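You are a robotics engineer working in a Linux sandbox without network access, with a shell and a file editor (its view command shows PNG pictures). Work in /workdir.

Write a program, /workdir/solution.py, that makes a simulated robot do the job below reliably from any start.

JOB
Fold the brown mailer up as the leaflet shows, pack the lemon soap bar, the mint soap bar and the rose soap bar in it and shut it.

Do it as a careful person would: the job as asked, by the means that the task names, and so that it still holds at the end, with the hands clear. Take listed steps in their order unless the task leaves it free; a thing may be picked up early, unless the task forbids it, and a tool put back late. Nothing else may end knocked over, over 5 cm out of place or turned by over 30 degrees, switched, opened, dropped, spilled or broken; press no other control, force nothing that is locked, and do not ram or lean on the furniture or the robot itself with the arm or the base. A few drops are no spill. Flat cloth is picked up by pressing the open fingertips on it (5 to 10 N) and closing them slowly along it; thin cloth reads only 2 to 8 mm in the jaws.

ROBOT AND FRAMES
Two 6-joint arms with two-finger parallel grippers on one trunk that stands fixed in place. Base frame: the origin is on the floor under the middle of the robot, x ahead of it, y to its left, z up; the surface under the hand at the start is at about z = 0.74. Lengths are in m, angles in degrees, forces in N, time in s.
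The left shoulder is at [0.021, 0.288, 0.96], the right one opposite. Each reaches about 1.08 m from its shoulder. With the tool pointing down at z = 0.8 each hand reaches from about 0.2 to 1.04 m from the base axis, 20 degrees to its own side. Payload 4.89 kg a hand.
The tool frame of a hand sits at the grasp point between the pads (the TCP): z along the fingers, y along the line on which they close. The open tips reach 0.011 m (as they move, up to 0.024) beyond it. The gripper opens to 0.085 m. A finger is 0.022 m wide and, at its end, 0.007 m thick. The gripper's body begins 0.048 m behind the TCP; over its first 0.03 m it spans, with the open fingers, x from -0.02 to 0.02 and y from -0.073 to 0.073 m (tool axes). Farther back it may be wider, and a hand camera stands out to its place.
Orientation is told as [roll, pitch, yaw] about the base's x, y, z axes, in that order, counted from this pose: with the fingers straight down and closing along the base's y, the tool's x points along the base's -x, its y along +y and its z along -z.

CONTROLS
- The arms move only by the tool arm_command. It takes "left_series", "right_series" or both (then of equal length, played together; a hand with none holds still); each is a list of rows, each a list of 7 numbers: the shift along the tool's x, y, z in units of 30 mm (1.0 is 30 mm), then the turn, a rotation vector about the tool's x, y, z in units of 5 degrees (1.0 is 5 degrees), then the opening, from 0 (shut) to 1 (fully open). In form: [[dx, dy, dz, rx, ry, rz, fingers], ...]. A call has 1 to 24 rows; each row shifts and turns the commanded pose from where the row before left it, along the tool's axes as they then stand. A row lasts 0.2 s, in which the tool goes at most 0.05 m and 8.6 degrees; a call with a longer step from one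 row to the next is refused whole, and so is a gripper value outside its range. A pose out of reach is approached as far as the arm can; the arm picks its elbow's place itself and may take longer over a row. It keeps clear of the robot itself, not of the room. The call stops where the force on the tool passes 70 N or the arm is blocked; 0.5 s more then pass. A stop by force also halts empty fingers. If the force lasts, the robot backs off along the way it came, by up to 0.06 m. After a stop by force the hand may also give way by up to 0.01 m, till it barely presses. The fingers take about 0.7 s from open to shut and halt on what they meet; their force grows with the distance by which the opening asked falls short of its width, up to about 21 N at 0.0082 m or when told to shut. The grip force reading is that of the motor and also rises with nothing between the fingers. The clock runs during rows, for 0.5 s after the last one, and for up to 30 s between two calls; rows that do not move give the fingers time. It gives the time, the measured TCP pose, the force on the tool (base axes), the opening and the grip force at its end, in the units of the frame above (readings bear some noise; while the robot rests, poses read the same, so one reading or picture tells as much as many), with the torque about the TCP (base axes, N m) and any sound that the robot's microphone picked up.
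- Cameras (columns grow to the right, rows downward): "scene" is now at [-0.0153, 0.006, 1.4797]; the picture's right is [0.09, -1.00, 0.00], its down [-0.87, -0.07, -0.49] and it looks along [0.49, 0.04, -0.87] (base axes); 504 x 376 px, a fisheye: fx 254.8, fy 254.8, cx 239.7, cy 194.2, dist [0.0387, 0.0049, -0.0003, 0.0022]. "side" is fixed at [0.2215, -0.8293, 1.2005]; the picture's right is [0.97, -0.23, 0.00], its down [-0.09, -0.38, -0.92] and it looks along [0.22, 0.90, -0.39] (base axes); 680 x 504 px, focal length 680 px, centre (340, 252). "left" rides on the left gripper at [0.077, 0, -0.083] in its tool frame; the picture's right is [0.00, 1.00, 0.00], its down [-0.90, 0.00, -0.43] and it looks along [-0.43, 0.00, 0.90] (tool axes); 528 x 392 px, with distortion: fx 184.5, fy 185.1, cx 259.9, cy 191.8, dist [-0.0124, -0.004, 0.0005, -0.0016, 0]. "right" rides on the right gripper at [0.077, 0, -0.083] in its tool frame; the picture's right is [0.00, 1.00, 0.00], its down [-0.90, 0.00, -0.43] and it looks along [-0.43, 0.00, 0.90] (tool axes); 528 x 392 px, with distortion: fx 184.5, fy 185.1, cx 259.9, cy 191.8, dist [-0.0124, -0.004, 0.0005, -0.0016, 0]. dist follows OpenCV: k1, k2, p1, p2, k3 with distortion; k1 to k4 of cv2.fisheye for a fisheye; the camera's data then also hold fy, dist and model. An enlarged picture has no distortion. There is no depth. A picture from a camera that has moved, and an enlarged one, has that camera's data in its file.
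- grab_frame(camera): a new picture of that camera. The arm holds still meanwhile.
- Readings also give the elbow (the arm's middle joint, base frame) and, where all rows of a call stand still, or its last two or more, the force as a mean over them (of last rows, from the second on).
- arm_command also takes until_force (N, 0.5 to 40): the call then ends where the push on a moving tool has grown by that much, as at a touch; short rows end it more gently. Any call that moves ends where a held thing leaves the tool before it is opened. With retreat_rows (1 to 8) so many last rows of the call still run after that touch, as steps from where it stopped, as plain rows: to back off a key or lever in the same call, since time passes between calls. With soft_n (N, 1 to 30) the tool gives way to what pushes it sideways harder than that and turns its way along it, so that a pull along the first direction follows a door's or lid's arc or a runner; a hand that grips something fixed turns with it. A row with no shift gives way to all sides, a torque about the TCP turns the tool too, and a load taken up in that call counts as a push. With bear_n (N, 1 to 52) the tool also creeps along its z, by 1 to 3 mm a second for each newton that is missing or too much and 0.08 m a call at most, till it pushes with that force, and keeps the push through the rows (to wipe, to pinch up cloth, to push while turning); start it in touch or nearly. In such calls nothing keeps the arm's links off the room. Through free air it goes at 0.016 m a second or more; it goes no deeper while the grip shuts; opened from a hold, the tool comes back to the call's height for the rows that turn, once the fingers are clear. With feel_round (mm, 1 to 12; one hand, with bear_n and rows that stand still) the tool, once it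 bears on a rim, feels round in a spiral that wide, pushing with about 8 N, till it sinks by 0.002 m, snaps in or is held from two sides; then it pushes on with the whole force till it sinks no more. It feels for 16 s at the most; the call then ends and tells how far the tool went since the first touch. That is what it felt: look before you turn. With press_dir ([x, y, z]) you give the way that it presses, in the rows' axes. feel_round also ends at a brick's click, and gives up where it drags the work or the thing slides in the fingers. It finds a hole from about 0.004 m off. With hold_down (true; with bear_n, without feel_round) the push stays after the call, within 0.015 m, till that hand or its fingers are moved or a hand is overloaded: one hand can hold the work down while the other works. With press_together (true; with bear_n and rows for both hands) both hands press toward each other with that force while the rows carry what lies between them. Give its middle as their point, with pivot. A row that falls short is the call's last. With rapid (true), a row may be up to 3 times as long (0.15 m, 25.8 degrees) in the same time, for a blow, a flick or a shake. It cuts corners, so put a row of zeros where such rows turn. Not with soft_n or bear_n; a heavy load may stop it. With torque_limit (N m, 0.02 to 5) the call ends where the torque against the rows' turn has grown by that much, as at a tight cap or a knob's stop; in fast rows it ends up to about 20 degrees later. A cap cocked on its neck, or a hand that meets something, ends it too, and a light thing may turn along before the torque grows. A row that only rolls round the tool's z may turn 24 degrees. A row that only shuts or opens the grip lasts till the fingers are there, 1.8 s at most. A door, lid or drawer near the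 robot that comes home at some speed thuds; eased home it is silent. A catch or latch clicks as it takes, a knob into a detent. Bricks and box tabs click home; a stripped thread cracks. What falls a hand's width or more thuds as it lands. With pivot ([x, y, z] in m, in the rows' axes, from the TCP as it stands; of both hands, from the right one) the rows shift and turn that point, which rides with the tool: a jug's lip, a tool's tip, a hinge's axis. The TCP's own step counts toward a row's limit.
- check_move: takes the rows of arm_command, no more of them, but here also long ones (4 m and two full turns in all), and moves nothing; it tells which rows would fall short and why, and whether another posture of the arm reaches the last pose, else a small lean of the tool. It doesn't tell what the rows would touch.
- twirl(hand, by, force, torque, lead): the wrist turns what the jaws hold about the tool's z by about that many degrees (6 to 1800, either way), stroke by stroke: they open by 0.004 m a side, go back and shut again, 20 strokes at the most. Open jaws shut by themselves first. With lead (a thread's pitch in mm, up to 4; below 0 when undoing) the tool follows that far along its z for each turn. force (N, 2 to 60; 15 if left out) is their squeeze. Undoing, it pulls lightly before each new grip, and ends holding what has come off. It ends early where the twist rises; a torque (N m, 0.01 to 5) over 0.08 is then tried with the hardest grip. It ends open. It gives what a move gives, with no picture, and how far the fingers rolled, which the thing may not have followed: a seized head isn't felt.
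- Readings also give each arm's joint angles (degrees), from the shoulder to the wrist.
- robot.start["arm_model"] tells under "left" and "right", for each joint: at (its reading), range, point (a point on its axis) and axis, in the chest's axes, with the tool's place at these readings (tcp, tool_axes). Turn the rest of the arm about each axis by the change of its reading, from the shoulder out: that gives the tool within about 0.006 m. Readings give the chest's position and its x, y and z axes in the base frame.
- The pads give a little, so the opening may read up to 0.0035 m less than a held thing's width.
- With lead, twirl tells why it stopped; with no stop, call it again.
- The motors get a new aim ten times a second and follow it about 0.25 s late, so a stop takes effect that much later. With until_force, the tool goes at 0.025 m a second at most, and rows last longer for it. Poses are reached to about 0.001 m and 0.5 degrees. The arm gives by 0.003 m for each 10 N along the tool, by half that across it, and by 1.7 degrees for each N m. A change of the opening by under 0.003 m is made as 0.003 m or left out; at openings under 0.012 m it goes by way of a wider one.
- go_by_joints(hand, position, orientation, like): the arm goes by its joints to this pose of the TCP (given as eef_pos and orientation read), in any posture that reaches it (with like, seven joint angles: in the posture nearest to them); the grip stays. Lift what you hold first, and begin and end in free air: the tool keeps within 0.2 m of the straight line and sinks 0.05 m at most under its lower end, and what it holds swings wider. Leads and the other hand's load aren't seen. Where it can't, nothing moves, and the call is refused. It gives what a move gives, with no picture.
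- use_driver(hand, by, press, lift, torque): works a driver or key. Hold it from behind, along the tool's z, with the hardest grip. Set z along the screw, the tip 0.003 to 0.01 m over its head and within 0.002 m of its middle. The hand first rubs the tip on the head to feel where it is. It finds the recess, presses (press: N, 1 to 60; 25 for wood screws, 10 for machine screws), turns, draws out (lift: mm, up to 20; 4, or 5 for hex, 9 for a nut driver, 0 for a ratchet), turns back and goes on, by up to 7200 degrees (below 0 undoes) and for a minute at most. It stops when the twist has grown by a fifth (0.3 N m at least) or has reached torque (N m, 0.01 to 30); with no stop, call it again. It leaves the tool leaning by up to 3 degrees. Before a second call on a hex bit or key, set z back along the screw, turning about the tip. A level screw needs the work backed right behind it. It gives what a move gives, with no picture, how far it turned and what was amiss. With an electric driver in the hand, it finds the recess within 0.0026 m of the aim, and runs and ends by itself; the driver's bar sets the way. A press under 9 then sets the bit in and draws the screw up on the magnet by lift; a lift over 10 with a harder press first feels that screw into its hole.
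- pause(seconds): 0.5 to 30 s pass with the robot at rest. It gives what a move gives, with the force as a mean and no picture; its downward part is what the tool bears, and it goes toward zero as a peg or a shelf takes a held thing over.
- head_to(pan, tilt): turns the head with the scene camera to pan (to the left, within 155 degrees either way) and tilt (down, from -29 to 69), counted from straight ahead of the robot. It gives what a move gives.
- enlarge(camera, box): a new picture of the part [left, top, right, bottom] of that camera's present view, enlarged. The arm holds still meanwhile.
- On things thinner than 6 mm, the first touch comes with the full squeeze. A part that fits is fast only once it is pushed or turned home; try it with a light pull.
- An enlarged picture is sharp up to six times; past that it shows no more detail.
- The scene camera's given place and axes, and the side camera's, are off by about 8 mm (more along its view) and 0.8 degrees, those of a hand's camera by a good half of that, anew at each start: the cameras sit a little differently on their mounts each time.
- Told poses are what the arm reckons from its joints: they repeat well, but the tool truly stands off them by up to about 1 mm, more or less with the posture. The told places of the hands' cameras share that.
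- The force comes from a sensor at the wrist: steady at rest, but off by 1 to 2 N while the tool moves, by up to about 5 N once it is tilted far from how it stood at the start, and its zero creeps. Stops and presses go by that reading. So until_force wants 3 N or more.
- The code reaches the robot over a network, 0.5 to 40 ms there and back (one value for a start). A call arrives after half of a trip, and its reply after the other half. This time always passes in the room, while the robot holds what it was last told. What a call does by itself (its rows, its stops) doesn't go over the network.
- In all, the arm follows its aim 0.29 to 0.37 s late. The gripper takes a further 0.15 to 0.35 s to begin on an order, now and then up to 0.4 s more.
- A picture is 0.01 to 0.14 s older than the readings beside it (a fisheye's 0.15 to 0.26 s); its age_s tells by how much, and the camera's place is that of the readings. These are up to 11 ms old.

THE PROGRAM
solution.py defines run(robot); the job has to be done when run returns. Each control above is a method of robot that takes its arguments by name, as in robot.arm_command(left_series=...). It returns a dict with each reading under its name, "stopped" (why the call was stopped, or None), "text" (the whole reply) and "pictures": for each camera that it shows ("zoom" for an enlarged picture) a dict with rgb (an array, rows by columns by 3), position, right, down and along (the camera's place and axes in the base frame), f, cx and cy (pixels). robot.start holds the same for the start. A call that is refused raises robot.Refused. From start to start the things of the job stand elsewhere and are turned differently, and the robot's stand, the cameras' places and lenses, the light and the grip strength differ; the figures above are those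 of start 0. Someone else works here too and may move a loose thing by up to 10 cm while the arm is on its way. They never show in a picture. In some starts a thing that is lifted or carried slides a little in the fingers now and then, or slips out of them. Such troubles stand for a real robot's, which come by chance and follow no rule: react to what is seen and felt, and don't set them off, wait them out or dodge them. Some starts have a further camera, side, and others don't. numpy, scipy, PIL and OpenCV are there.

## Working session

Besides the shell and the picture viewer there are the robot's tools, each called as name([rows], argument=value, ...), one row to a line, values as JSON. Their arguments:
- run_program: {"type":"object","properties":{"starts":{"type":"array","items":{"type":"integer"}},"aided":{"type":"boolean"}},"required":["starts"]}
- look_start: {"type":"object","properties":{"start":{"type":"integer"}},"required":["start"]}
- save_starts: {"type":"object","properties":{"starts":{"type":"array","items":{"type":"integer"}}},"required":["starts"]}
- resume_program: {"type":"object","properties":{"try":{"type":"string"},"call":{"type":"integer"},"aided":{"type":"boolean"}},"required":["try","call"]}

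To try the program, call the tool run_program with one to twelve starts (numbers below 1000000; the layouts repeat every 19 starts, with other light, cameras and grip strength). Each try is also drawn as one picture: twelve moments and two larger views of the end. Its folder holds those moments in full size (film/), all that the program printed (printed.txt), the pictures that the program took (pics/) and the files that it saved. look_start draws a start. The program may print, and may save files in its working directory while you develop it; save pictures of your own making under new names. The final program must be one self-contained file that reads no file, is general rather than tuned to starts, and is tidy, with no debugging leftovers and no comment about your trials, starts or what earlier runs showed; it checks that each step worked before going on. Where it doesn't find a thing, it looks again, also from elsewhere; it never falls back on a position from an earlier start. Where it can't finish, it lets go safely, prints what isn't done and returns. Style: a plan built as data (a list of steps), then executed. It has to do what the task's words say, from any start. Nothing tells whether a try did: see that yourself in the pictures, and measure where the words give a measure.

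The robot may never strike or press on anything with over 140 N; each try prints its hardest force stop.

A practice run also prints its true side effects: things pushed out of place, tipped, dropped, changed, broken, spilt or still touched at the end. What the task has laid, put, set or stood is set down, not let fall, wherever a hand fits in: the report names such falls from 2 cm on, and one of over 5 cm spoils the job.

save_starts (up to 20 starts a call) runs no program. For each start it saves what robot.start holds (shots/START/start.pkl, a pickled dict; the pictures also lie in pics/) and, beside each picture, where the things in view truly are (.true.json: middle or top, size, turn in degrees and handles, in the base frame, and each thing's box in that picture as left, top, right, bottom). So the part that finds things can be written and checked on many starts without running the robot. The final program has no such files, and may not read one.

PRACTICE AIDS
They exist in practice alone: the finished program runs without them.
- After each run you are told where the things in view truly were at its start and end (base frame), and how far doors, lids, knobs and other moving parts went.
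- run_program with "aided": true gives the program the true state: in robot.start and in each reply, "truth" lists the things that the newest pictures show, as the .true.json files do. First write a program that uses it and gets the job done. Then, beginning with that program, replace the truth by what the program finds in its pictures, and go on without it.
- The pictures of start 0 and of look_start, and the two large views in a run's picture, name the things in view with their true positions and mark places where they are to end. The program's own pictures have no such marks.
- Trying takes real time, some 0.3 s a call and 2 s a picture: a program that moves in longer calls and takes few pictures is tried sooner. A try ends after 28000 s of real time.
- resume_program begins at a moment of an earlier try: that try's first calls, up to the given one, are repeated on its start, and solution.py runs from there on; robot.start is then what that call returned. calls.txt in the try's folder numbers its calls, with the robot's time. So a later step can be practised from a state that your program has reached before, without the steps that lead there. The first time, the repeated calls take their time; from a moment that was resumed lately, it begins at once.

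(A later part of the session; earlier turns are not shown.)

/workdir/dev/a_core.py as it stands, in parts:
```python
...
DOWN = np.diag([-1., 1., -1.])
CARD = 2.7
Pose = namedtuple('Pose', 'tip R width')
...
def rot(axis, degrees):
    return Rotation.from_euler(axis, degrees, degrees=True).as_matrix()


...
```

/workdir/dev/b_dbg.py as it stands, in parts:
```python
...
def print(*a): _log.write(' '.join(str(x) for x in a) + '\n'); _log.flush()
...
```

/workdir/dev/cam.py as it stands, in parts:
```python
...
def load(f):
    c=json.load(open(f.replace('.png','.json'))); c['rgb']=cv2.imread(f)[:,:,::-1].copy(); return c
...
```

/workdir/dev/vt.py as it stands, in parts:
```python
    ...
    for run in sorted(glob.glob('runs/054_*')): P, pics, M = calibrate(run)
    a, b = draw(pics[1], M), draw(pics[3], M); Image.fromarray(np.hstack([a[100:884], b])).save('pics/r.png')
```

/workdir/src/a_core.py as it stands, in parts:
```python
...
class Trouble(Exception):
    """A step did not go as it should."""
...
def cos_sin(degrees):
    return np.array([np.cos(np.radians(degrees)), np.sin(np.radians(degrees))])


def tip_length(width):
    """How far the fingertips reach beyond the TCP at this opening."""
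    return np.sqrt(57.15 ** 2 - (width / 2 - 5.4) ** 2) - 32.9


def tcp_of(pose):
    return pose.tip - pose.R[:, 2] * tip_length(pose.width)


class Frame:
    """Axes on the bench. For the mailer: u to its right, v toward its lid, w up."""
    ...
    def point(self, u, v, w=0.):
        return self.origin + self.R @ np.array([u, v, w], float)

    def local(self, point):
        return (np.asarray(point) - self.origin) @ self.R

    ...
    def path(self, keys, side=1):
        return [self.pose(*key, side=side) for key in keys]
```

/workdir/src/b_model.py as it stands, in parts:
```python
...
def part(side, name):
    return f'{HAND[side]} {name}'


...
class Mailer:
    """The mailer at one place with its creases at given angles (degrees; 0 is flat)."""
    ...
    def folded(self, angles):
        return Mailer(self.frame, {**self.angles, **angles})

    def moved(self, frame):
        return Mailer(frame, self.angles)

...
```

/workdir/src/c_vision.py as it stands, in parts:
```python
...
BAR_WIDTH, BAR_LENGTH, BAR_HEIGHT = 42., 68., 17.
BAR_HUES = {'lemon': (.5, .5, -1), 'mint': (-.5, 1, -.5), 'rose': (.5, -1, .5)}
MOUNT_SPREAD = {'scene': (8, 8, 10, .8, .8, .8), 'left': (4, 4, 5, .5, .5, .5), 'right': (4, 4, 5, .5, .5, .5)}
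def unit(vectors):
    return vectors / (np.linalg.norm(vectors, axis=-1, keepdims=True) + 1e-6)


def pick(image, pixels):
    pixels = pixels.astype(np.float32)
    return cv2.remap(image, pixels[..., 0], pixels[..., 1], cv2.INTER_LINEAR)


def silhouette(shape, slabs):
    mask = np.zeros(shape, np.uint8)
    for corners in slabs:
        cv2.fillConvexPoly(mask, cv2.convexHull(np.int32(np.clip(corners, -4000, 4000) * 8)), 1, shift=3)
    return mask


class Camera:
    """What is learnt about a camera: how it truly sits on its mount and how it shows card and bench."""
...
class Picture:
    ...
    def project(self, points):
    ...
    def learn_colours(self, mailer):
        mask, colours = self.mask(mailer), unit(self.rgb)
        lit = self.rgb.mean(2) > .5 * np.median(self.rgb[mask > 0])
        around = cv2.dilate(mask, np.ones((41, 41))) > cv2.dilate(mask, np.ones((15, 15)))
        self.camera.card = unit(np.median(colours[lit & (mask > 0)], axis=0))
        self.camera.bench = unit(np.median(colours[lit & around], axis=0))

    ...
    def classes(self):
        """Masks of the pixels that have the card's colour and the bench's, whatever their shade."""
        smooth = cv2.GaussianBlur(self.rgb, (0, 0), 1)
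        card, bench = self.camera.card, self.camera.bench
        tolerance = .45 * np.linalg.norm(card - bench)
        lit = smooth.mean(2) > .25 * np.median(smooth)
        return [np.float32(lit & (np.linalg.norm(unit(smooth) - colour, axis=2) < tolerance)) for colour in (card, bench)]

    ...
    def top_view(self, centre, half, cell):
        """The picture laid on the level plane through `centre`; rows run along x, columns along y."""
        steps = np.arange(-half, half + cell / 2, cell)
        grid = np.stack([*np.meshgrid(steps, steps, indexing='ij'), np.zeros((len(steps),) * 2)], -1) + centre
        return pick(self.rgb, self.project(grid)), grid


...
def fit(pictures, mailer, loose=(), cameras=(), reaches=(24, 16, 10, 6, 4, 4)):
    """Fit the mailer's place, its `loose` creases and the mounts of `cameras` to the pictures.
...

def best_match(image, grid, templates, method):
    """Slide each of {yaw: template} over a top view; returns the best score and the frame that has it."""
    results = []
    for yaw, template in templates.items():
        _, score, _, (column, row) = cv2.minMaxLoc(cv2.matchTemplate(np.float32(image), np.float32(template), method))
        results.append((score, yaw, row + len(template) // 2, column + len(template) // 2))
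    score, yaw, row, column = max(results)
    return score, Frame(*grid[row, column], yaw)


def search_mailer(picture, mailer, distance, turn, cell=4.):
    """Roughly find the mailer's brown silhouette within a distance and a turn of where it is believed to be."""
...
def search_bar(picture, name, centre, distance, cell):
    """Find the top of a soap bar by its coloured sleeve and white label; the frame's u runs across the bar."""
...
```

resume_program(try="054_start7", call=201, aided=true)

```text
start 7: the program ran to its end; ended at 543 s after 27 calls; force stops 0; side effects: none; picture: runs/055_start7/film.png
truly, at the start (base frame, m): brown mailer middle [0.367, -0.056, 0.741], turned -85.0 degrees; lemon soap bar middle [0.651, 0.232, 0.748], turned -114.0 degrees; brown mailer inside top [0.371, -0.056, 0.743], turned -85.0 degrees; mint soap bar middle [0.606, -0.25, 0.748], turned 68.0 degrees; rose soap bar middle [0.659, -0.151, 0.748], turned -148.0 degrees; filter housing middle [0.615, -0.403, 0.789], turned -90.0 degrees; filter housing middle [0.525, -0.403, 0.789], turned -90.0 degrees; silt cartridge middle [0.61, -0.485, 0.783], turned -90.0 degrees; mineral cartridge middle [0.53, -0.485, 0.783], turned -90.0 degrees; filter housing middle [0.435, -0.403, 0.789], turned -90.0 degrees; carbon cartridge middle [0.45, -0.485, 0.783], turned -90.0 degrees; brown mailer right lid wing middle [0.54, -0.147, 0.741], turned to 0.0 degrees (shut 90.0, open 0.0); brown mailer right inner wall middle [0.384, -0.249, 0.741], turned to -0.0 degrees (shut 90.0, open 0.0); brown mailer right back ear middle [0.458, -0.162, 0.741], turned to 0.0 degrees (shut 90.0, open 0.0); soap parcel leaflet middle [0.82, -0.028, 0.873], turned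 -87.0 degrees; brown mailer left lid wing middle [0.522, 0.062, 0.741], turned to 0.0 degrees (shut 90.0, open 0.0)
truly, at the end (base frame, m): brown mailer middle [0.369, -0.06, 0.741], turned -87.0 degrees; lemon soap bar middle [0.373, -0.002, 0.751], turned -90.0 degrees; brown mailer inside top [0.373, -0.06, 0.743], turned -87.0 degrees; mint soap bar middle [0.378, -0.119, 0.751], turned 96.0 degrees; rose soap bar middle [0.374, -0.061, 0.751], turned -87.0 degrees; brown mailer right wall top middle [0.374, -0.15, 0.804], turned to 92.5 degrees (shut 90.0, open 0.0); filter housing middle [0.435, -0.403, 0.789], turned -90.0 degrees; red ringed valve middle [0.5, 0.33, 0.774], turned -90.0 degrees; spout ring middle [0.417, 0.355, 0.746], turned -90.0 degrees; brown mailer right outer wall middle [0.374, -0.154, 0.773], turned to 89.6 degrees (shut 90.0, open 0.0); brown mailer right lid wing middle [0.375, -0.142, 0.779], turned to 89.0 degrees (shut 90.0, open 0.0); brown mailer right back ear middle [0.403, -0.148, 0.771], turned to 89.5 degrees (shut 90.0, open 0.0); brown mailer right inner wall middle [0.374, -0.146, 0.774], turned to 86.9 degrees (shut 90.0, open 0.0); filter housing middle [0.525, -0.403, 0.789], turned -90.0 degrees; brown mailer right front ear middle [0.345, -0.152, 0.772], turned to 89.4 degrees (shut 90.0, open 0.0); blue ringed valve middle [0.5, 0.388, 0.774], turned -90.0 degrees
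truly, parts that move: brown mailer right lid wing turns from 90 (shut) to 0 (open) degrees: 0 at the start, 0 to 147.7 on the way, 89 at the end; brown mailer right inner wall turns from 90 (shut) to 0 (open) degrees: -0 at the start, -0 to 130.2 on the way, 86.9 at the end; brown mailer right back ear turns from 90 (shut) to 0 (open) degrees: 0 at the start, -27.8 to 157.1 on the way, 89.5 at the end; brown mailer left lid wing turns from 90 (shut) to 0 (open) degrees: 0 at the start, 0 to 147.1 on the way, 89 at the end; brown mailer right wall top turns from 90 (shut) to 0 (open) degrees: -0 at the start, -0.5 to 94.8 on the way, 92.5 at the end; brown mailer right outer wall turns from 90 (shut) to 0 (open) degrees: -0 at the start, -0 to 90.5 on the way, 89.6 at the end; brown mailer right front ear turns from 90 (shut) to 0 (open) degrees: -0 at the start, -38 to 152.6 on the way, 89.4 at the end; brown mailer front wall turns from 90 (shut) to 0 (open) degrees: 0 at the start, 0 to 149.4 on the way, 89.4 at the end
```

```bash
cd /workdir && dev/l 1 160
```

```text
runs/055_start7
start | l 19.8,0.8,222.5 F 0,0,-1 w30.0 | r 98.0,-20.8,63.5 F 1,0,19 | BW=89 FW=90 LLW=88 M0.0,0.0/0.0 RBE=90 RFE=90 RIW=87 RLW=87 ROW=90 RWT=93 TF=37
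behind | l -15.2,82.8,206.2 F 0,0,-0 w55.9 | 
flap 54 | l -15.5,41.0,190.7 F 0,1,0 w55.9 | BW=91 L=6 TF=44
flap 75 | l -15.1,20.7,168.4 F -1,0,2 w55.9 | L=12 TF=68
flap 90 | l -15.2,15.1,157.3 F 0,-0,4 w56.4 | L=15 LWT=92 TF=80
flap | l -15.0,21.4,140.4 F -1,-1,3 w39.2 | L=10 TF=118
   ( stopped in row 5 (left hand): the held thing left the tool;  )
lid 42 | l -14.7,-8.5,109.2 F 0,-2,3 w38.1 | L=39 RLW=88 TF=120
lid 55 | l -14.3,-15.9,96.8 F 3,-2,6 w39.2 | L=51 TF=118
lid 60 | l -14.2,-17.1,90.5 F -1,-3,6 w39.2 | L=57 TF=120
lid 65 | l -14.3,-18.1,83.5 F 0,-3,5 w39.2 | L=64 LLW=88 M0.0,1.9/-0.8 TF=119
deep 69 | l -14.8,-21.3,81.4 F -0,1,2 w39.7 | L=65 M-1.0,0.4/0.2 TF=116
deep 73 | l -14.5,-24.7,79.0 F -1,2,3 w38.1 | L=68 M-0.8,-1.7/0.5 TF=118
deep 77 | l -14.2,-28.0,77.0 F -1,4,6 w32.4 | L=71 M-1.1,-5.1/1.2 TF=130
open 41 | l -15.5,-34.4,74.0 F 0,2,0 w41.6 | L=75 M-1.2,-4.0/0.4 TF=102
open 49 | l -15.0,-39.2,72.9 F -0,1,2 w49.1 | L=76 M-2.2,-5.5/1.4
open 56 | l -15.1,-42.1,69.9 F -0,2,2 w56.4 | L=78 TF=100
push 85 | l -15.1,-42.8,68.6 F -2,1,10 w57.5 | 
push 90 | l -14.9,-44.1,58.7 F -1,1,3 w56.4 | L=89 RLW=89 TF=91
push 90 | l -15.0,-44.1,56.1 F -0,0,2 w56.4 | L=91 LFE=89 TF=88
dwell | l -15.0,-44.0,55.9 F 1,1,2 w56.4 | 
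off | l -14.9,-33.7,93.0 F 1,0,-1 w55.9 | 
rest | 
end | 
ALL BW=91 FW=90 L=91 LFE=89 LLW=88 LWT=92 RBE=90 RFE=90 RIW=87 RLW=89 ROW=90 RWT=93 TF=88
END 543.4
228 543.4 s enlarge
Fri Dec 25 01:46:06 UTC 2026
```

```bash
cd /workdir && head -118 runs/054_start8/log.txt | cut -c1-150; python3 -c "
import pickle; s=pickle.load(open('shots/0/start.pkl','rb')); print(s.keys()); print({k:(v.keys()) for k,v in s['pictures'].items()})
for k in range(19): print(pickle.load(open('shots/%d/start.pkl'%k,'rb'))['head pan, tilt'], end=' ')"; ls dev/old; grep -h -i click runs/054_start8/log.txt | head -2
```

```text
  shot flat M0.0,0.2/0.1
hold | r -18.3,29.2,5.4 F 5,-10,37 | 
edge | l -28.8,-123.5,1.0 F -0,-12,5 | M-0.6,2.3/0.0
raised | l -28.8,-122.8,4.7 F -0,-7,-1 | FW=4
lifted 5.6 | l -28.7,-112.6,33.3 F -1,-15,4 | FW=31 M-0.9,4.1/0.1
off | FW=11
over | l -28.2,-21.3,26.5 F -2,-10,16 | r -19.4,33.1,5.3 F 1,2,31 | FW=145 LFE=-20 RFE=-20
dwell | l -28.2,-19.5,24.2 F -1,-5,10 | FW=149 LFE=-35 RFE=-35
back | FW=88 LFE=-17 RFE=-17
free | M0.2,2.6/0.1
  shot front 
hold | r 19.9,132.7,5.3 F 5,-3,30 | M0.0,0.2/0.1
edge | l 9.9,276.8,0.6 F 1,6,1 | 
raised | l 9.7,276.4,4.8 F 0,6,-0 | TF=4
lifted 6.1 | l 9.3,266.3,31.6 F 0,10,2 | TF=33
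off | TF=8
pinch | l 10.4,214.4,37.5 F -1,-2,12 w3.1 | TF=89
rehold | r 192.3,0.9,3.2 F 3,-4,32 w59.2 | 
pulled | l 10.2,-66.9,147.8 F 3,-3,6 w2.8 | r 191.9,1.0,3.2 F 3,-4,32 w59.2 | BW=132 L=9 TF=-51
free | L=3 M-0.2,1.9/-0.3 TF=-2
behind | l 10.0,66.9,44.0 F 0,1,0 | BW=83
over | l 9.9,20.1,29.3 F -1,11,18 | r 191.7,0.6,3.1 F 3,-4,31 w59.2 | BW=141 LBE=-6 M-0.5,-0.8/0.3 RBE=-6
dwell | l 9.8,17.2,25.4 F -0,5,11 | BW=147 FW=87 L=2 LBE=-27 RBE=-27
back | BW=88 LBE=-12 RBE=-12
free | 
   ( stopped in row 3 (right hand): the held thing left the tool; )
  shot back M1.1,-0.6/0.2
  shot held M0.2,0.1/0.1
behind | l -137.9,37.6,18.7 F 0,0,1 w85.0 | 
e35 | l -132.2,7.9,26.3 F -0,1,-1 w42.8 | BW=94 LBE=35
e110 | l -89.5,10.9,31.4 F -0,-1,1 w23.2 | BW=81 LBE=104 LLW=5 M1.5,1.8/-1.2
max | l -63.6,30.2,13.4 F -1,-1,0 | LBE=145 M0.8,4.4/-3.4
dwell | 
done | LBE=87
e120 | l -88.1,-22.6,15.2 F -1,1,1 | LFE=125
max | l -61.5,-25.5,15.1 F -1,1,1 | FW=79 LFE=162
dwell | 
done | FW=78 LFE=97
  shot ears M1.1,3.2/-3.4
  shot held M0.1,0.2/-0.0
behind | r 138.2,38.0,17.8 F 1,-1,0 w85.0 | 
e35 | r 132.8,7.9,25.6 F 1,1,-0 w42.5 | BW=93 RBE=37
e110 | r 90.5,11.1,30.9 F 2,0,1 w23.2 | BW=85 RBE=108
max | r 63.9,30.0,12.3 F 2,-0,-0 | BW=80 M-0.2,4.1/3.3 RBE=144
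dwell | 
done | RBE=86
e120 | r 89.0,-22.0,14.7 F 2,1,0 | FW=89 RFE=126
max | r 61.7,-25.2,14.8 F 1,1,-0 | FW=79 RFE=163
dwell | 
done | RFE=98
  shot ears 
  shot held M0.1,0.2/0.1
front up | r 60.6,-60.9,52.3 F 0,-1,0 | FW=93
back up | r 40.5,56.8,51.4 F -1,1,-0 | BW=93 FW=89
done | BW=88
  shot righted 
  shot held 
hold | l -20.9,1.6,4.8 F -1,-5,24 | 
edge | r 233.0,-11.0,0.4 F 6,0,2 | 
curl | r 195.4,-11.2,60.2 F 4,0,4 | RIW=53 RWT=12
off | RIW=23 RWT=1
up | r 55.0,-11.0,92.1 F 2,-0,1 | l -21.0,1.9,4.8 F -0,-4,24 | RBE=90 RIW=52 ROW=90 RWT=12
astride | r 75.9,14.5,48.5 F 1,-0,2 w45.0 | RBE=89 RIW=118 ROW=86 RWT=10
   ( stopped in row 5 (right hand): the held thing left the tool; )
in | r 89.3,21.4,25.5 F -1,1,0 w16.1 | RBE=90 RFE=90 RIW=123 ROW=90 RWT=51
pinch | r 89.8,21.3,24.5 F 1,1,2 w9.9 | M0.3,-0.2/0.6 RWT=56
home 12 | r 89.6,21.1,18.4 F 3,-0,14 w9.3 | M-0.1,0.4/0.2 RIW=119 RWT=60
home 8 | r 89.8,21.0,16.8 F 5,0,21 w9.3 | RIW=116 RWT=64
home 4 | r 89.4,21.1,14.7 F 4,0,25 w9.6 | RIW=100 RWT=81 heard: click
more | r 89.2,21.0,13.6 F 5,0,34 w9.6 | RIW=90 RWT=90
free | r 110.0,-12.3,129.4 F 0,-1,-0 w20.8 | M-0.4,-0.6/0.6 ROW=90
  shot side 
  shot held 
hold | r 20.6,0.7,5.1 F 5,-3,21 | M-0.1,0.2/-0.1
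edge | l -233.1,-12.1,0.2 F -5,-1,3 | 
curl | l -195.9,-12.2,59.9 F -3,2,3 | LIW=53 LWT=13
off | LIW=23 LWT=1
up | l -54.8,-12.5,91.9 F -1,-0,1 | r 20.4,0.9,5.1 F 4,-2,21 | LIW=52 LWT=12
astride | l -76.1,13.7,48.1 F 0,-2,2 w45.3 | LBE=89 LIW=118 LOW=86 LWT=9
   ( stopped in row 5 (left hand): the held thing left the tool;  )
in | l -88.8,20.8,25.8 F 4,-2,2 w15.2 | LBE=90 LFE=90 LIW=126 LOW=90 LWT=46 M-1.7,1.4/-0.3
pinch | l -90.5,21.8,24.8 F -0,-1,2 w9.6 | LIW=122 LWT=56 M-0.7,1.6/-0.4
home 12 | l -90.7,21.8,18.8 F -0,-1,16 w9.3 | LIW=119 LWT=60
home 8 | l -90.6,21.9,16.9 F -1,-2,22 w9.3 | LIW=115 LWT=65
home 4 | l -90.6,21.7,15.0 F -3,-3,27 w9.6 | BW=89 LIW=100 LWT=81 heard: click
more | l -90.5,21.5,13.7 F -4,-4,35 w9.6 | LIW=92 LWT=89
free | l -110.2,-12.0,129.6 F 0,-0,0 w20.8 | 
  shot side 
at soap | l -198.9,105.6,7.6 F 1,-0,0 w69.8 | M-0.1,-0.2/-0.2
grip | l -199.3,105.9,8.4 F 1,-0,0 w41.8 | 
   grasp 26.6
placed | l -26.2,4.3,11.6 F 1,-0,0 w41.8 | 
open | l -25.9,4.3,34.2 F 0,-0,0 w47.1 | 
pushed | l -16.1,4.2,39.9 F 0,0,0 | 
    lemon soap bar [-52.5   5.6  11. ] -4
    mint soap bar [187.5 159.1   8. ] -58
    rose soap bar [141.5 251.    8. ] -76
  shot pack 
at soap | r 187.7,158.2,7.8 F 1,-1,0 w70.1 | 
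grip | r 187.2,158.3,7.9 F 0,-1,-0 w41.8 | 
   grasp 26.4
placed | r 25.9,3.0,11.1 F 0,-0,0 w41.8 | 
open | r 26.0,3.6,33.5 F 1,-0,0 w47.1 | 
pushed | r 16.1,3.6,40.3 F 0,-1,0 | 
    lemon soap bar [-52.5   5.6  11. ] -4
    mint soap bar [52.9  5.1 11. ] 4
    rose soap bar [141.5 251.    8. ] -76
  shot pack 
at soap | r 141.5,250.9,8.0 F 1,-1,1 w70.7 | 
grip | r 142.0,251.1,8.7 F 0,-1,0 w41.8 | 
   grasp 26.8
placed | r -0.6,4.0,15.1 F 2,-1,8 w41.8 | 
open | r 0.3,4.2,33.7 F 1,-0,-0 w47.1 | 
    lemon soap bar [-55.4   5.2  11. ] -4
    mint soap bar [55.9  5.6 11. ] 5
    rose soap bar [-0.5  3.7 11. ] 0
  shot pack 
  shot held 
dict_keys(['stopped', 'text', 'clock', 'left_eef_pos', 'left_orientation', 'left_force', 'left_torque', 'left_grip_width', 'left_grasp_force', 'left_joint angles', 'left_elbow', 'right_eef_pos', 'right_orientation', 'right_force', 'right_torque', 'right_grip_width', 'right_grasp_force', 'right_joint angles', 'right_elbow', 'chest position', 'chest axes', 'head pan, tilt', 'pictures', 'arm_model'])
{'scene': dict_keys(['position', 'right', 'down', 'along', 'f', 'cx', 'cy', 'fy', 'dist', 'model', 'age_s', 'rgb']), 'right': dict_keys(['position', 'right', 'down', 'along', 'f', 'cx', 'cy', 'fy', 'dist', 'model', 'age_s', 'rgb']), 'left': dict_keys(['position', 'right', 'down', 'along', 'f', 'cx', 'cy', 'fy', 'dist', 'model', 'age_s', 'rgb']), 'side': dict_keys(['position', 'right', 'down', 'along', 'f', 'cx', 'cy', 'age_s', 'rgb'])}
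[4.9, 60.7] [-26.8, 44.6] [4.5, 61.4] [-22.9, 55.6] [2.4, 54.2] [2.9, 60.4] [3.1, 55.8] [4.2, 58.3] [2.3, 52.2] [-25.8, 56.3] [3.4, 55.2] [0.8, 61.2] [2.3, 60.5] [-2.5, 62.3] [5.2, 58.7] [10.2, 58.3] [8.2, 51.1] [-21.9, 60.2] [-9.7, 57.9] e1.py
e10.py
e11.py
e12.py
e13.py
e14.py
e2.py
e3.py
e4.py
e5.py
e6.py
e7.py
e8.py
e9.py
lib0.py
lib1.py
x054.py
home 4 | r 89.4,21.1,14.7 F 4,0,25 w9.6 | RIW=100 RWT=81 heard: click
home 4 | l -90.6,21.7,15.0 F -3,-3,27 w9.6 | BW=89 LIW=100 LWT=81 heard: click
```

```bash
cd /workdir && sed -n '/^def main/,$p;/^def drag/,/^def main/p' runs/052_start13/solution.py | head -50; for d in runs/052_start*; do echo $d; cut -c1-170 $d/log.txt | head -24; done
```

```text
def drag(b, M, G, depth):
    best = None
    for pair in PAIRS:
        for r, l in (pair, pair[::-1]):
            off = [np.degrees(np.arctan2(*(F.point(*l) - F.point(*r))[[0, 1]])) for F in (M, G)]
            c = max(map(abs, off))
            if best is None or c < best[0]: best = (c, r, l)
    _, r, l = best; print('  pair', best)
    turn = G.yaw - M.yaw
    def keys(t, w):
        c = (np.array(r) + l) / 2
        mid = M.point(*c) * (1 - t) + G.point(*c) * t
        F = Frame(*(mid - rot('z', M.yaw + turn * t) @ np.r_[c, 0]), M.yaw + turn * t)
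        return {h: Frame(*F.point(*p), -90 + turn * (t - .5)).pose(0, 0, w, 0, 0, 4, 0, s) for h, p, s in (('right', r, 1), ('left', l, -1))}
    def go(list_, **k): b.move({h: [p[h] for p in list_] for h in HANDS}, **k)
    go([keys(0, 150)]); go([keys(0, w) for w in (15, 7, 3, -depth)]); print('  press', [b.force(h) for h in HANDS])
    go([keys(t, -depth) for t in np.linspace(0, 1, 8)], step=10); print('  drag', [b.force(h) for h in HANDS])
    go([keys(1, w) for w in (5, 150)])
    T = true_frame(b.reply); print('  turn %.1f of %.1f' % (T.yaw - M.yaw, turn), G.local(T.point(0, 55)) - [0, 55, 0])
def main(b):
def main(b):
    for depth in (-1, 1, 4):
        M = true_frame(b.reply); c = M.point(0, 55)
        G = Frame(*(c - rot('z', M.yaw - 38) @ np.array([0, 55, 0])), M.yaw - 38)
        drag(b, M, G, depth)
runs/052_start13
  pair (np.float64(52.196236223768025), (-112, -83), (105, 170))
  press [array([-1.1,  0.1,  6.8]), array([-1.5,  0.4,  8.2])]
  drag [array([-2.5,  2.5,  7.6]), array([ 1.6, -1.5,  6.6])]
  turn -30.1 of -38.0 [5.5 0.8 0. ]
  pair (np.float64(36.938435019453344), (112, -83), (-105, 170))
  press [array([-1.4,  1.1, 13. ]), array([-2.1, -0.1, 11.1])]
  drag [array([-5.7,  0.7, 14.2]), array([ 5.4, -1.7, 11.2])]
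  turn -25.8 of -38.0 [14.3  8.7  0. ]
  pair (np.float64(26.905278250295982), (112, -83), (-105, 170))
  press [array([-1.2,  0.9, 19.4]), array([-3.1, -0.9, 19.8])]
  drag [array([-8.,  4., 21.]), array([ 6. , -3.1, 18.8])]
  turn -34.9 of -38.0 [2.6 3.3 0. ]
ALL 
END 29.2
runs/052_start32
  pair (np.float64(52.243636450446715), (-112, -83), (105, 170))
  press [array([-2. ,  0.2,  6.4]), array([-0.6,  0.5,  5.8])]
  drag [array([-1.1,  3.2,  6.2]), array([ 2., -3.,  6.])]
  turn -31.0 of -38.0 [6.7 0.2 0. ]
  pair (np.float64(35.96642551989322), (112, -83), (-105, 170))
  press [array([-2.7,  0.6, 12.7]), array([-2.1, -0.7,  9.8])]
  drag [array([-6.3,  0.4, 13.6]), array([ 4.3, -0.4, 10. ])]
  turn -27.3 of -38.0 [14.6 10.   0. ]
  pair (np.float64(29.322944822596718), (112, -83), (-105, 170))
  press [array([-4.5,  1.1, 23.3]), array([-3.7, -1.4, 20.3])]
  drag [array([-9.6,  3.3, 21.6]), array([ 4.7, -4.8, 19.5])]
  turn -35.6 of -38.0 [2.2 3.  0. ]
ALL 
END 28.8
runs/052_start51
  pair (np.float64(52.162097734070905), (-112, -83), (105, 170))
  press [array([-1.2,  0.2,  5.9]), array([-0.5,  0.1,  6.1])]
  drag [array([-1.4,  2.3,  6.8]), array([ 2.7, -3. ,  6.7])]
  turn -31.2 of -38.0 [6.6 0.3 0. ]
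  pair (np.float64(35.897423645438394), (112, -83), (-105, 170))
  press [array([-2. ,  0.7, 14.5]), array([-1.9, -1.1, 10.3])]
TROUBLE stopped: stopped in row 15 (left hand): the force on the tool passed its limit at 70 N (the readings are from after the stop); the commanded pose is now the me
at | l -100.0,179.6,3.1 F -0,0,2 | r 78.8,-103.5,3.3 F 0,1,-0 | M0.0,0.0/0.0
ALL 
END 17.7
```

```bash
cd /workdir && cat > src/d_arms.py <<'E'


# ---------------------------------------------------------------- the arms

MAX_ROWS = 24


def between(a, b, count):
    """Poses at equal steps from a (left out) to b."""
    turn = Rotation.from_matrix(a.R.T @ b.R).as_rotvec()
    return [Pose(a.tip + (b.tip - a.tip) * t, a.R @ Rotation.from_rotvec(turn * t).as_matrix(), a.width + (b.width - a.width) * t)
            for t in np.arange(1, count + 1) / count]


def turn_between(a, b):
    return np.degrees(Rotation.from_matrix(a.R.T @ b.R).magnitude())


def track_along(start, way, step):
    """One pose for each row of a move along a way, at most `step` apart."""
    track = []
    for a, b in zip([start] + way, way):
        rows = max(np.linalg.norm(b.tip - a.tip) / step, turn_between(a, b) / min(8, 3 + step / 4), abs(b.width - a.width) / 22, 1)
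        track += between(a, b, int(np.ceil(rows - 1e-6)))
    return track


class Arms:
    def __init__(self, robot):
        self.robot, self.reply = robot, robot.start
        self.aim = {side: self.measured(side) for side in HAND}
        self.clicks = 0

    def measured(self, side):
        R = rot('xyz', self.reply[HAND[side] + '_orientation']) @ DOWN
        width = float(np.clip(self.reply[HAND[side] + '_grip_width'] * 1000, 0, 85))
        return Pose(np.array(self.reply[HAND[side] + '_eef_pos']) * 1000 + R[:, 2] * tip_length(width), R, width)

    def force(self, side):
        return np.array(self.reply[HAND[side] + '_force'])

    def wait(self, seconds):
        self.reply = self.robot.pause(seconds=seconds)

    def play(self, tracks, guard):
        """Send one call's rows. The fingers get their orders a row early, as they start later than the arm."""
        arguments, aim = {'until_force': guard} if guard else {}, dict(self.aim)
        for side, track in tracks.items():
            rows = arguments[HAND[side] + '_series'] = []
            for pose, following in zip(track[:MAX_ROWS], track[1:] + track[-1:]):
                shift = aim[side].R.T @ (tcp_of(pose) - tcp_of(aim[side])) / 30
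                turn = Rotation.from_matrix(aim[side].R.T @ pose.R).as_rotvec(degrees=True) / 5
                rows.append([*map(float, shift), *map(float, turn), float(np.clip(following.width / 85, 0, 1))])
                aim[side] = pose
        self.reply, self.aim = self.robot.arm_command(**arguments), aim
        self.clicks += bool(re.search(r'heard:.*click', self.reply['text']))

    def move(self, ways, step=36., guard=None, carrying=False):
        """Move the hands along {side: poses}. With a guard (N) a touch ends the move; returns whether one did."""
        tracks = {side: track_along(self.aim[side], way, step) for side, way in ways.items()}
        for _ in range(40):
            length = max(map(len, tracks.values()))
            tracks = {side: track + track[-1:] * (length - len(track)) for side, track in tracks.items()}
            self.play(tracks, guard)
            stopped = self.reply['stopped']
            if stopped:
                wanted, self.aim = self.aim, {side: self.measured(side) for side in HAND}
                if 'left the tool' not in stopped and guard:
                    return True
                if 'left the tool' not in stopped or carrying:
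                    raise Trouble(stopped.split(';')[0])
                # Card that slides out from between the fingers stops a call too; go on from there.
                row = re.search(r'row (\d+)', stopped)
                done = min(int(row.group(1)) if row else MAX_ROWS, length) - 1
                tracks = {side: track_along(self.aim[side], tracks[side][done:] if side in tracks else [wanted[side]], step)
                          for side in HAND}
            elif 'out of reach' in self.reply['text']:
                self.aim.update({side: self.measured(side) for side in tracks})
                raise Trouble('a pose is out of reach')
            elif length <= MAX_ROWS:
                return False
            else:
                tracks = {side: track[MAX_ROWS:] for side, track in tracks.items()}
        raise Trouble('the hands keep being stopped')
E
cat > src/e_job.py <<'E'


# ---------------------------------------------------------------- what the robot knows, and how it looks and holds

PARKED = {side: Pose(np.array([420., -320 * side, 950]), DOWN, 0.) for side in HAND}
WELL_SEEN = .5

# How a hand holds the card down: the keys that lead there, the key where it touches and how much deeper it aims.
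Hold = namedtuple('Hold', 'approach spot depth')


def raised(key, height):
    return (*key[:2], key[2] + height, *key[3:])


class Job:
    def __init__(self, robot):
        self.robot, self.arms = robot, Arms(robot)
        self.cameras = {name: Camera(name) for name in MOUNT_SPREAD}
        self.wide = self.mailer = self.clutter = None
        self.bars = {}

    @property
    def frame(self):
        return self.mailer.frame

    def go(self, side, keys, **options):
        return self.arms.move({side: self.frame.path(keys, side)}, **options)

    def force(self, side):
        """The force on a hand in the mailer's axes."""
        return self.arms.force(side) @ self.frame.R

    def park(self):
        self.arms.move({side: [pose] for side, pose in PARKED.items()})

    def grab(self, name):
        self.arms.wait(.5)
        return Picture(self.cameras[name], self.robot.grab_frame(camera=name)['pictures'][name])

    def zoom(self, centre, radius):
        """An enlarged scene picture of what lies within a radius of a point."""
        pixel, (rows, columns) = self.wide.project(centre), self.wide.shape
        half = radius * self.wide.data['f'] / np.linalg.norm(centre - self.wide.position)
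        left, top = np.clip(pixel - half, 0, [columns - 2 * half, rows - 2 * half])
        box = [int(left), int(top), int(left + 2 * half), int(top + 2 * half)]
        return Picture(self.cameras['scene'], self.robot.enlarge(camera='scene', box=box)['pictures']['zoom'])

    def view_from(self, side, key):
        """A picture from a hand, which goes there from its parking place and back."""
        self.go(side, [key])
        picture = self.grab(HAND[side])
        self.arms.move({side: [PARKED[side]]})
        return picture

    def locate(self, expected):
        """Fit the mailer in the expected shape to a new scene picture, searching for it if it is not where it was."""
        boxed = all(expected.angles[part(side, 'outer wall')] > 80 for side in HAND)
        loose = [name for name, slab in zip(PANELS, expected.slabs) if slab[:, 2].max() > self.frame.origin[2] + 70]
        for turn in (20, 60, 180):
            picture = self.zoom(expected.frame.point(0, 50, 20), 170 if boxed else 260)
            fitted, share = fit([picture], expected, loose)
            if share > WELL_SEEN:
                self.mailer = self.mailer.moved(fitted.frame)
                return picture, fitted
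            expected = search_mailer(self.grab('scene'), expected, 160, turn) or expected
        raise Trouble('the mailer is not seen in the shape that it should have')

    def look(self):
        """Bring the mailer's place up to date; returns how far its corners have moved."""
        before = self.frame
        self.locate(self.mailer)
        return max(np.linalg.norm(self.frame.point(u, 0) - before.point(u, 0)) for u in (-90, 90))

    def confirm(self, creases, views=()):
        """Check in pictures that creases now rest at {name: angle}; the first one is the step's aim."""
        picture, fitted = self.locate(self.mailer.folded(creases))
        pictures = [picture] + [self.view_from(*view) for view in views]
        name = next(iter(creases))
        angle = gauge(pictures, fitted.folded({name: creases[name]}), name)
        if abs(angle - creases[name]) > 20:
            self.mailer = self.mailer.folded({name: angle})
            raise Trouble(f'the {name} stands at {angle:.0f} degrees instead of {creases[name]}')
        self.mailer = self.mailer.folded(creases)

    def hold(self, side, hold):
        """Press the card down with one hand, and make sure that it is where it was seen."""
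        self.go(side, hold.approach)
        if self.go(side, [raised(hold.spot, 9)], guard=7):
            raise Trouble('something is in the way of the holding hand')
        self.go(side, [raised(hold.spot, height) for height in (6, 3, 0, -3, -hold.depth)])
        if self.force(side)[2] < 9:
            raise Trouble('the holding hand finds nothing to press on')
        if self.look() > 6:
            raise Trouble('the mailer has moved')

    def release(self, side, hold):
        self.go(side, [raised(hold.spot, 6)] + hold.approach[::-1])

    def withdraw(self):
        """Let go, and take both hands out of wherever they are to their parking places."""
        for side in HAND:
            pose = self.arms.aim[side] = self.arms.measured(side)
            if self.mailer is None or self.frame.local(pose.tip)[2] > 200:
                continue
            if self.arms.reply[HAND[side] + '_grasp_force'] > 5 and pose.width > 1.5:
                pose = pose._replace(width=min(pose.width + 10, 85))
            u, v, w = self.frame.local(pose.tip)
            way = [pose] * 3 + [pose._replace(tip=pose.tip - 12 * pose.R[:, 2])]
            if 100 < abs(u) < 190 and abs(v) < 110:
                way.append(pose._replace(tip=self.frame.point(190 * np.sign(u), v, w + 20)))
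            else:
                way.append(pose._replace(tip=pose.tip - 70 * pose.R[:, 2]))
            self.arms.move({side: way + [pose._replace(tip=np.append(way[-1].tip[:2], self.frame.origin[2] + 250))]}, step=15)
        self.park()
E
cat >> src/c_vision.py <<'E'
E
python3 - <<'E'
s=open('/workdir/src/c_vision.py').read()
s=s.replace('''def best_match(''','''def gauge(pictures, mailer, name):
    """The angle of one crease that explains the pictures best; where they cannot tell, the one it is believed to have."""
    believed = mailer.angles[name]
    angles = believed + np.arange(-believed // 6 * 6, 30, 6)
    support = np.array([sum(picture.support(mailer.folded({name: angle})) for picture in pictures) for angle in angles])
    return angles[np.argmax(support - 2 * abs(angles - believed))]


def best_match(''',1)
open('/workdir/src/c_vision.py','w').write(s)
E
cat > src/f_place.py <<'E'


# ---------------------------------------------------------------- finding the things and making room to work

CALIBRATION_VIEWS = [(90, -50, 150, 0, -60), (-60, -20, 150, 0, 0), (40, 40, 150, 0, 60)]
PLATFORM_EDGE = 172
ARM_BASES = {side: np.array([60., -420 * side]) for side in HAND}

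# In the mailer's frame, for the right hand: where the wrist comes nearest to its arm's base, and the room that the
# hand needs beside the blank, low down (finger) and higher up (knuckles and camera).
WRIST_SPOTS = np.array([(378, 50), (393, 102), (280, -12), (188, -74), (90, -135), (-20, -179)])
FINGER_SPOTS = np.array([(245, -12), (255, -12), (165, 80), (175, 40), (-10, 290), (135, -110)])
BODY_SPOTS = np.array([(280, -12), (305, -12), (280, 38), (-10, 305)])
DRAG_PAIRS = [((195, 0), (-195, 0)), ((112, -83), (-105, 170)), ((105, 170), (-112, -83))]
BLANK_MIDDLE = np.array([0., 50.])


class Clutter:
    """How far each spot of the bench is from anything that stands on it, other than the blank and the bars."""

    CENTRE, HALF, CELL = np.array([450., 0.]), 600, 4

    def __init__(self, picture, blank, bars):
        _, grid = picture.top_view(np.append(self.CENTRE, blank.frame.origin[2]), self.HALF, self.CELL)
        bench = pick(picture.classes[1], picture.project(grid)) > .5
        things = [*blank.slabs, *map(bar_corners, bars.values())]
        covered = cv2.dilate(silhouette(picture.shape, [picture.project(thing) for thing in things]), np.ones((7, 7)))
        free = bench | (pick(np.float32(covered), picture.project(grid)) > .5)
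        front_edge = grid[np.argmax(bench.sum(1) > 40), 0, 0]
        free = (free | (grid[..., 0] < front_edge + 30)) & (grid[..., 0] > PLATFORM_EDGE)
        free = cv2.medianBlur(np.uint8(free), 3)
        inside, outside = (cv2.distanceTransform(mask, cv2.DIST_L2, 5) for mask in (free, 1 - free))
        self.room = (inside - outside) * self.CELL

    def distance(self, points):
        cells = np.clip(np.rint((points[..., :2] - self.CENTRE + self.HALF) / self.CELL), 0, len(self.room) - 1).astype(int)
        return self.room[cells[..., 0], cells[..., 1]]


def bar_corners(bar):
    return np.array([bar.point(u * BAR_WIDTH / 2, v * BAR_LENGTH / 2, w) for u in (-1, 1) for v in (-1, 1) for w in (-BAR_HEIGHT, 0)])


def box_distance(points, low, high):
    return np.linalg.norm(np.maximum(0, np.maximum(np.array(low) - points, points - np.array(high))), axis=-1)


def shortfall(distances, wanted):
    """The squares of what the distances lack, summed over the last axis."""
    return (np.maximum(0, wanted - distances) ** 2).sum(-1)


def see_bars(job):
    """Note where the scene camera shows the bars lying on the bench."""
    top = job.frame.origin[2] + BAR_HEIGHT
    centres = [np.array([job.frame.origin[0] + 110, job.frame.origin[1] + y, top]) for y in (-200, 200)]
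    pictures = [job.zoom(centre, 260) for centre in centres]
    for name in BAR_HUES:
        strength, bar = max((search_bar(picture, name, centre, 240, 2.) for picture, centre in zip(pictures, centres)),
                            key=lambda found: found[0])
        if strength > BAR_SEEN:
            job.bars[name] = bar


def survey(job):
    """Find the blank, feel the bench's height, calibrate the cameras on the blank, and map what else is there."""
    job.park()
    height = job.frame.origin[2] if job.mailer else 740.
    for pan in (0, 20, -20):
        job.robot.head_to(pan=pan, tilt=60)
        job.wide = job.grab('scene')
        job.mailer = search_mailer(job.wide, Mailer(Frame(*(420 * cos_sin(pan)), height, -90)), 300, 180)
        if job.mailer:
            break
    else:
        raise Trouble('the blank is not in sight')

    above = Frame(*job.frame.point(*BLANK_MIDDLE), -90)
    job.arms.move({1: [above.pose(0, 0, 150), above.pose(0, 0, 35)]})
    if not job.arms.move({1: [above.pose(0, 0, -30)]}, step=2, guard=5):
        raise Trouble('no surface is felt under the hand')
    above.origin[2] = job.arms.measured(1).tip[2] - CARD
    job.mailer = job.mailer.moved(Frame(*job.frame.origin[:2], above.origin[2], job.frame.yaw))
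    job.arms.move({1: [above.pose(0, 0, 150)]})

    pictures = []
    for side in HAND:
        for key in CALIBRATION_VIEWS:
            job.arms.move({side: [above.pose(*key, side=side)]})
            pictures.append(job.grab(HAND[side]))
        job.park()
    job.wide = job.grab('scene')
    pictures.append(job.zoom(above.origin, 260))
    for picture in pictures[1::3] + pictures[-1:]:
        picture.learn_colours(job.mailer)
    job.mailer, _ = fit(pictures[-1:], job.mailer)
    job.mailer, share = fit(pictures, job.mailer, cameras=list(job.cameras.values()), reaches=(24, 20, 16, 10, 6, 4, 4))
    if share < .75:
        raise Trouble('the pictures do not agree on where the blank lies')
    see_bars(job)
    job.clutter = Clutter(job.wide, job.mailer, job.bars)


def spots_at(places, spots):
    """Where spots (u, v) of the mailer come to lie for each of many places (x, y, yaw)."""
    c, s = cos_sin(places[..., 2, None])
    u, v = np.transpose(spots)
    return places[..., None, :2] + np.stack([c * u - s * v, s * u + c * v], -1)


def room_at(job, points):
    """The distance of points on the bench from the clutter and the bars."""
    half = np.array([BAR_WIDTH, BAR_LENGTH]) / 2
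    return np.min([job.clutter.distance(points)]
                  + [box_distance((points - bar.origin[:2]) @ bar.R[:2, :2], -half, half) for bar in job.bars.values()], axis=0)


def crowding(job, places):
    outline = np.vstack([RIMS[name][1][::4, :2] for name in PANELS])
    return shortfall(room_at(job, spots_at(places, outline)), 8)


def awkwardness(job, places):
    """How badly the blank would lie for the work at each place: crowded, or too near to an arm's base."""
    cost = crowding(job, places)
    for side in HAND:
        at = lambda spots: spots_at(places, spots * [side, 1])
        cost += shortfall(np.linalg.norm(at(WRIST_SPOTS) - ARM_BASES[side], axis=-1), 295)
        cost += 3 * shortfall(room_at(job, at(FINGER_SPOTS)), 15) + .3 * shortfall(job.clutter.distance(at(BODY_SPOTS)), 15)
    return cost


def place_of(frame):
    return np.array([*frame.origin[:2], (frame.yaw + 270) % 360 - 270])


def grid_of(*axes):
    return np.stack(np.meshgrid(*axes), -1).reshape(-1, len(axes))


def slide(start, ends, shares):
    """Places on the way from a start to each of the ends; the blank's middle goes straight."""
    places = start + (ends[..., None, :] - start) * shares[:, None]
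    first, last = (spots_at(place, [BLANK_MIDDLE])[..., 0, :] for place in (start, ends))
    middles = first + (last - first)[..., None, :] * shares[:, None]
    places[..., :2] += middles - spots_at(places, [BLANK_MIDDLE])[..., 0, :]
    return places


def next_place(job):
    """Where to drag the blank next, or None if it lies well enough."""
    now = place_of(job.frame)
    places = grid_of(np.arange(320., 561, 10), np.arange(-150., 151, 10), np.arange(-110., -69, 5))
    costs = awkwardness(job, places) + .02 * (((places - now) * [1, 1, 3 * (abs(now[2] + 90) < 45)]) ** 2).sum(1)
    if awkwardness(job, now) < costs.min() + 200:
        return None
    goal = places[np.argmin(costs)]
    stages = np.ceil(abs(goal[2] - now[2]) / 36)
    if stages <= 1:
        return goal
    ends = slide(now, goal, np.array([1 / stages])) + grid_of(np.arange(-80., 81, 8), np.arange(-80., 81, 8), [0])
    costs = crowding(job, slide(now, ends, np.linspace(.25, 1, 4))).sum(1) + .05 * ((ends - ends.mean(0)) ** 2).sum(1)
    return ends[np.argmin(costs)]


def drag(job, end):
    """Slide and turn the flat blank with a fingertip of each hand on panels far apart."""
    start, height = place_of(job.frame), job.frame.origin[2]
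    places = slide(start, end, np.linspace(0, 1, 8))
    ways = [spots_at(places, pair[::order]) for pair in DRAG_PAIRS for order in (1, -1)]
    way = max(ways, key=lambda way: unit(way[:, 1] - way[:, 0])[:, 1].min())
    yaws = places[:, 2] - places[:, 2].mean() - 90

    def move(stops, **options):
        return job.arms.move({side: [Frame(*way[i, column], height, yaws[i]).pose(0, 0, w, lean_u=4, side=side) for i, w in stops]
                              for column, side in enumerate(HAND)}, **options)

    move([(0, 150), (0, 40)])
    if move([(0, 12)], guard=7):
        raise Trouble('something lies on the blank')
    move([(0, w) for w in (7, 3, 0, -4)])
    move([(i, -4) for i in range(len(places))], step=10)
    move([(-1, 5), (-1, 150)])
    job.mailer = job.mailer.moved(Frame(*end[:2], height, end[2]))


def make_room(job):
    """Drag the blank, if need be, to where both hands can work all round it."""
    for _ in range(7):
        end = next_place(job)
        if end is None:
            return
        drag(job, end)
        job.park()
        job.look()
        see_bars(job)
    raise Trouble('the blank does not come to lie where there is room')
E
cat > dev/t3.py <<'E'
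import pickle, glob, sys, time
for f in sorted(glob.glob('/workdir/src/[a-f]_*.py')): exec(open(f).read())
from lay import things
from PIL import Image
np.set_printoptions(precision=0, suppress=True, linewidth=200)
class J:
    frame = property(lambda s: s.mailer.frame)
ims = []
for k in map(int, sys.argv[1:]):
    S = pickle.load(open('shots/%d/start.pkl' % k, 'rb')); pic = Picture(Camera('scene'), S['pictures']['scene']); j = J()
    M = search_mailer(pic, Mailer(Frame(420, 0, 740, -90)), 300, 180); pic.learn_colours(M); j.mailer, q = fit([pic], M, reaches=(6, 4, 4))
    T = things(k); m = [t for t in T if t['name'] == 'brown mailer'][0]; off = j.frame.origin[:2] - np.array(m['centre'][:2]) * 1000
    j.bars = {t['name']: Frame(*(np.array(t['centre'][:2]) * 1000 + off), 757, t['yaw']) for t in T if 'soap bar' in t['name'] and 'goal' not in t['name']}
    j.clutter = Clutter(pic, j.mailer, j.bars)
    view, grid = pic.top_view(np.array([450, 0, 740.]), 600, 2); view = np.uint8(view); free = j.clutter.distance(grid) > 0
    view[~free] = view[~free] // 2 + np.uint8([90, 0, 0]); t0 = time.time(); s = '%2d %s %.0f' % (k, place_of(j.frame), awkwardness(j, place_of(j.frame)))
    for i in range(7):
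        e = next_place(j)
        if e is None: break
        s += ' -> %s (%.0f) %.0f' % (e, crowding(j, slide(place_of(j.frame), e, np.linspace(.1, 1, 10))).max(), awkwardness(j, e)); j.mailer = j.mailer.moved(Frame(*e[:2], 740, e[2]))
        for sl in j.mailer.slabs: cv2.polylines(view, [np.int32((sl[:len(sl) // 2, 1::-1] - [0, 450] + 600) / 2)], True, (255, 255, 255 - 80 * i), 1)
    for side in HAND:
        for sp, c in ((FINGER_SPOTS, (0, 255, 255)), (BODY_SPOTS, (255, 0, 255))):
            for p in spots_at(place_of(j.frame), sp * [side, 1]): cv2.circle(view, tuple(np.int32((p[::-1] - [0, 450] + 600) / 2)), 3, c, -1)
    print(s, '%.1fs' % (time.time() - t0)); im = view[::-1, ::-1][90:460, 70:530].copy(); cv2.putText(im, str(k), (3, 15), 0, .5, (255, 255, 0), 1); ims.append(cv2.resize(im, None, fx=.8, fy=.8, interpolation=cv2.INTER_AREA))
while len(ims) % 5: ims.append(ims[0] * 0)
Image.fromarray(np.vstack([np.hstack(ims[i:i + 5]) for i in range(0, len(ims), 5)])).save('pics/r.png')
E
sed -i "s/^BAR_HUES = .*/&\nBAR_SEEN = .15/" src/c_vision.py; python3 dev/t3.py $(seq 0 18)
```

```text
 0 [359. -54. -95.] 671 -> [360. -60. -85.] (0) 15 1.0s
 1 [ 322.  -26. -103.] 11836 -> [340.  30. -95.] (31) 12 0.8s
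 2 [351.  -9. -71.] 8287 -> [350. -20. -85.] (0) 3 1.1s
 3 [ 472. -133.  -89.] 0 0.6s
 4 [361.  58. -75.] 6729 -> [390.  80. -85.] (12) 63 1.0s
 5 [361.  20. -64.] 21880 -> [340. -20. -85.] (0) 7 0.9s
 6 [298. -44. -78.] 11050 -> [330. -30. -85.] (192) 127 0.8s
 7 [357. -59. -86.] 174 0.4s
 8 [ 476.   54. -100.] 1332 -> [ 480.   40. -100.] (54) 59 0.8s
 9 [ 501.   -0. -115.] 7 0.4s
10 [407. 162. -78.] 2897 -> [420. 150. -90.] (96) 175 0.8s
11 [ 455.  -32. -116.] 305 -> [ 450.  -40. -110.] (0) 4 0.9s
12 [376. -56. -75.] 557 -> [390. -60. -75.] (0) 0 0.9s
13 [404.  15.  27.] 7448 -> [418. -47.  -4.] (150) 13671 -> [411.   1. -34.] (208) 39318 -> [340.  37. -65.] (225) 35229 -> [330.  30. -95.] (2) 57 2.7s
14 [380.  13. -67.] 9191 -> [410.  20. -75.] (0) 0 1.0s
15 [306.  51. -85.] 7723 -> [ 350.   70. -100.] (1) 9 0.8s
16 [394.  47. -71.] 2741 -> [400.  50. -80.] (0) 0 0.8s
17 [555.  41. -98.] 3 0.5s
18 [ 324.  149. -113.] 12599 -> [350.  70. -95.] (515) 898 0.8s
```

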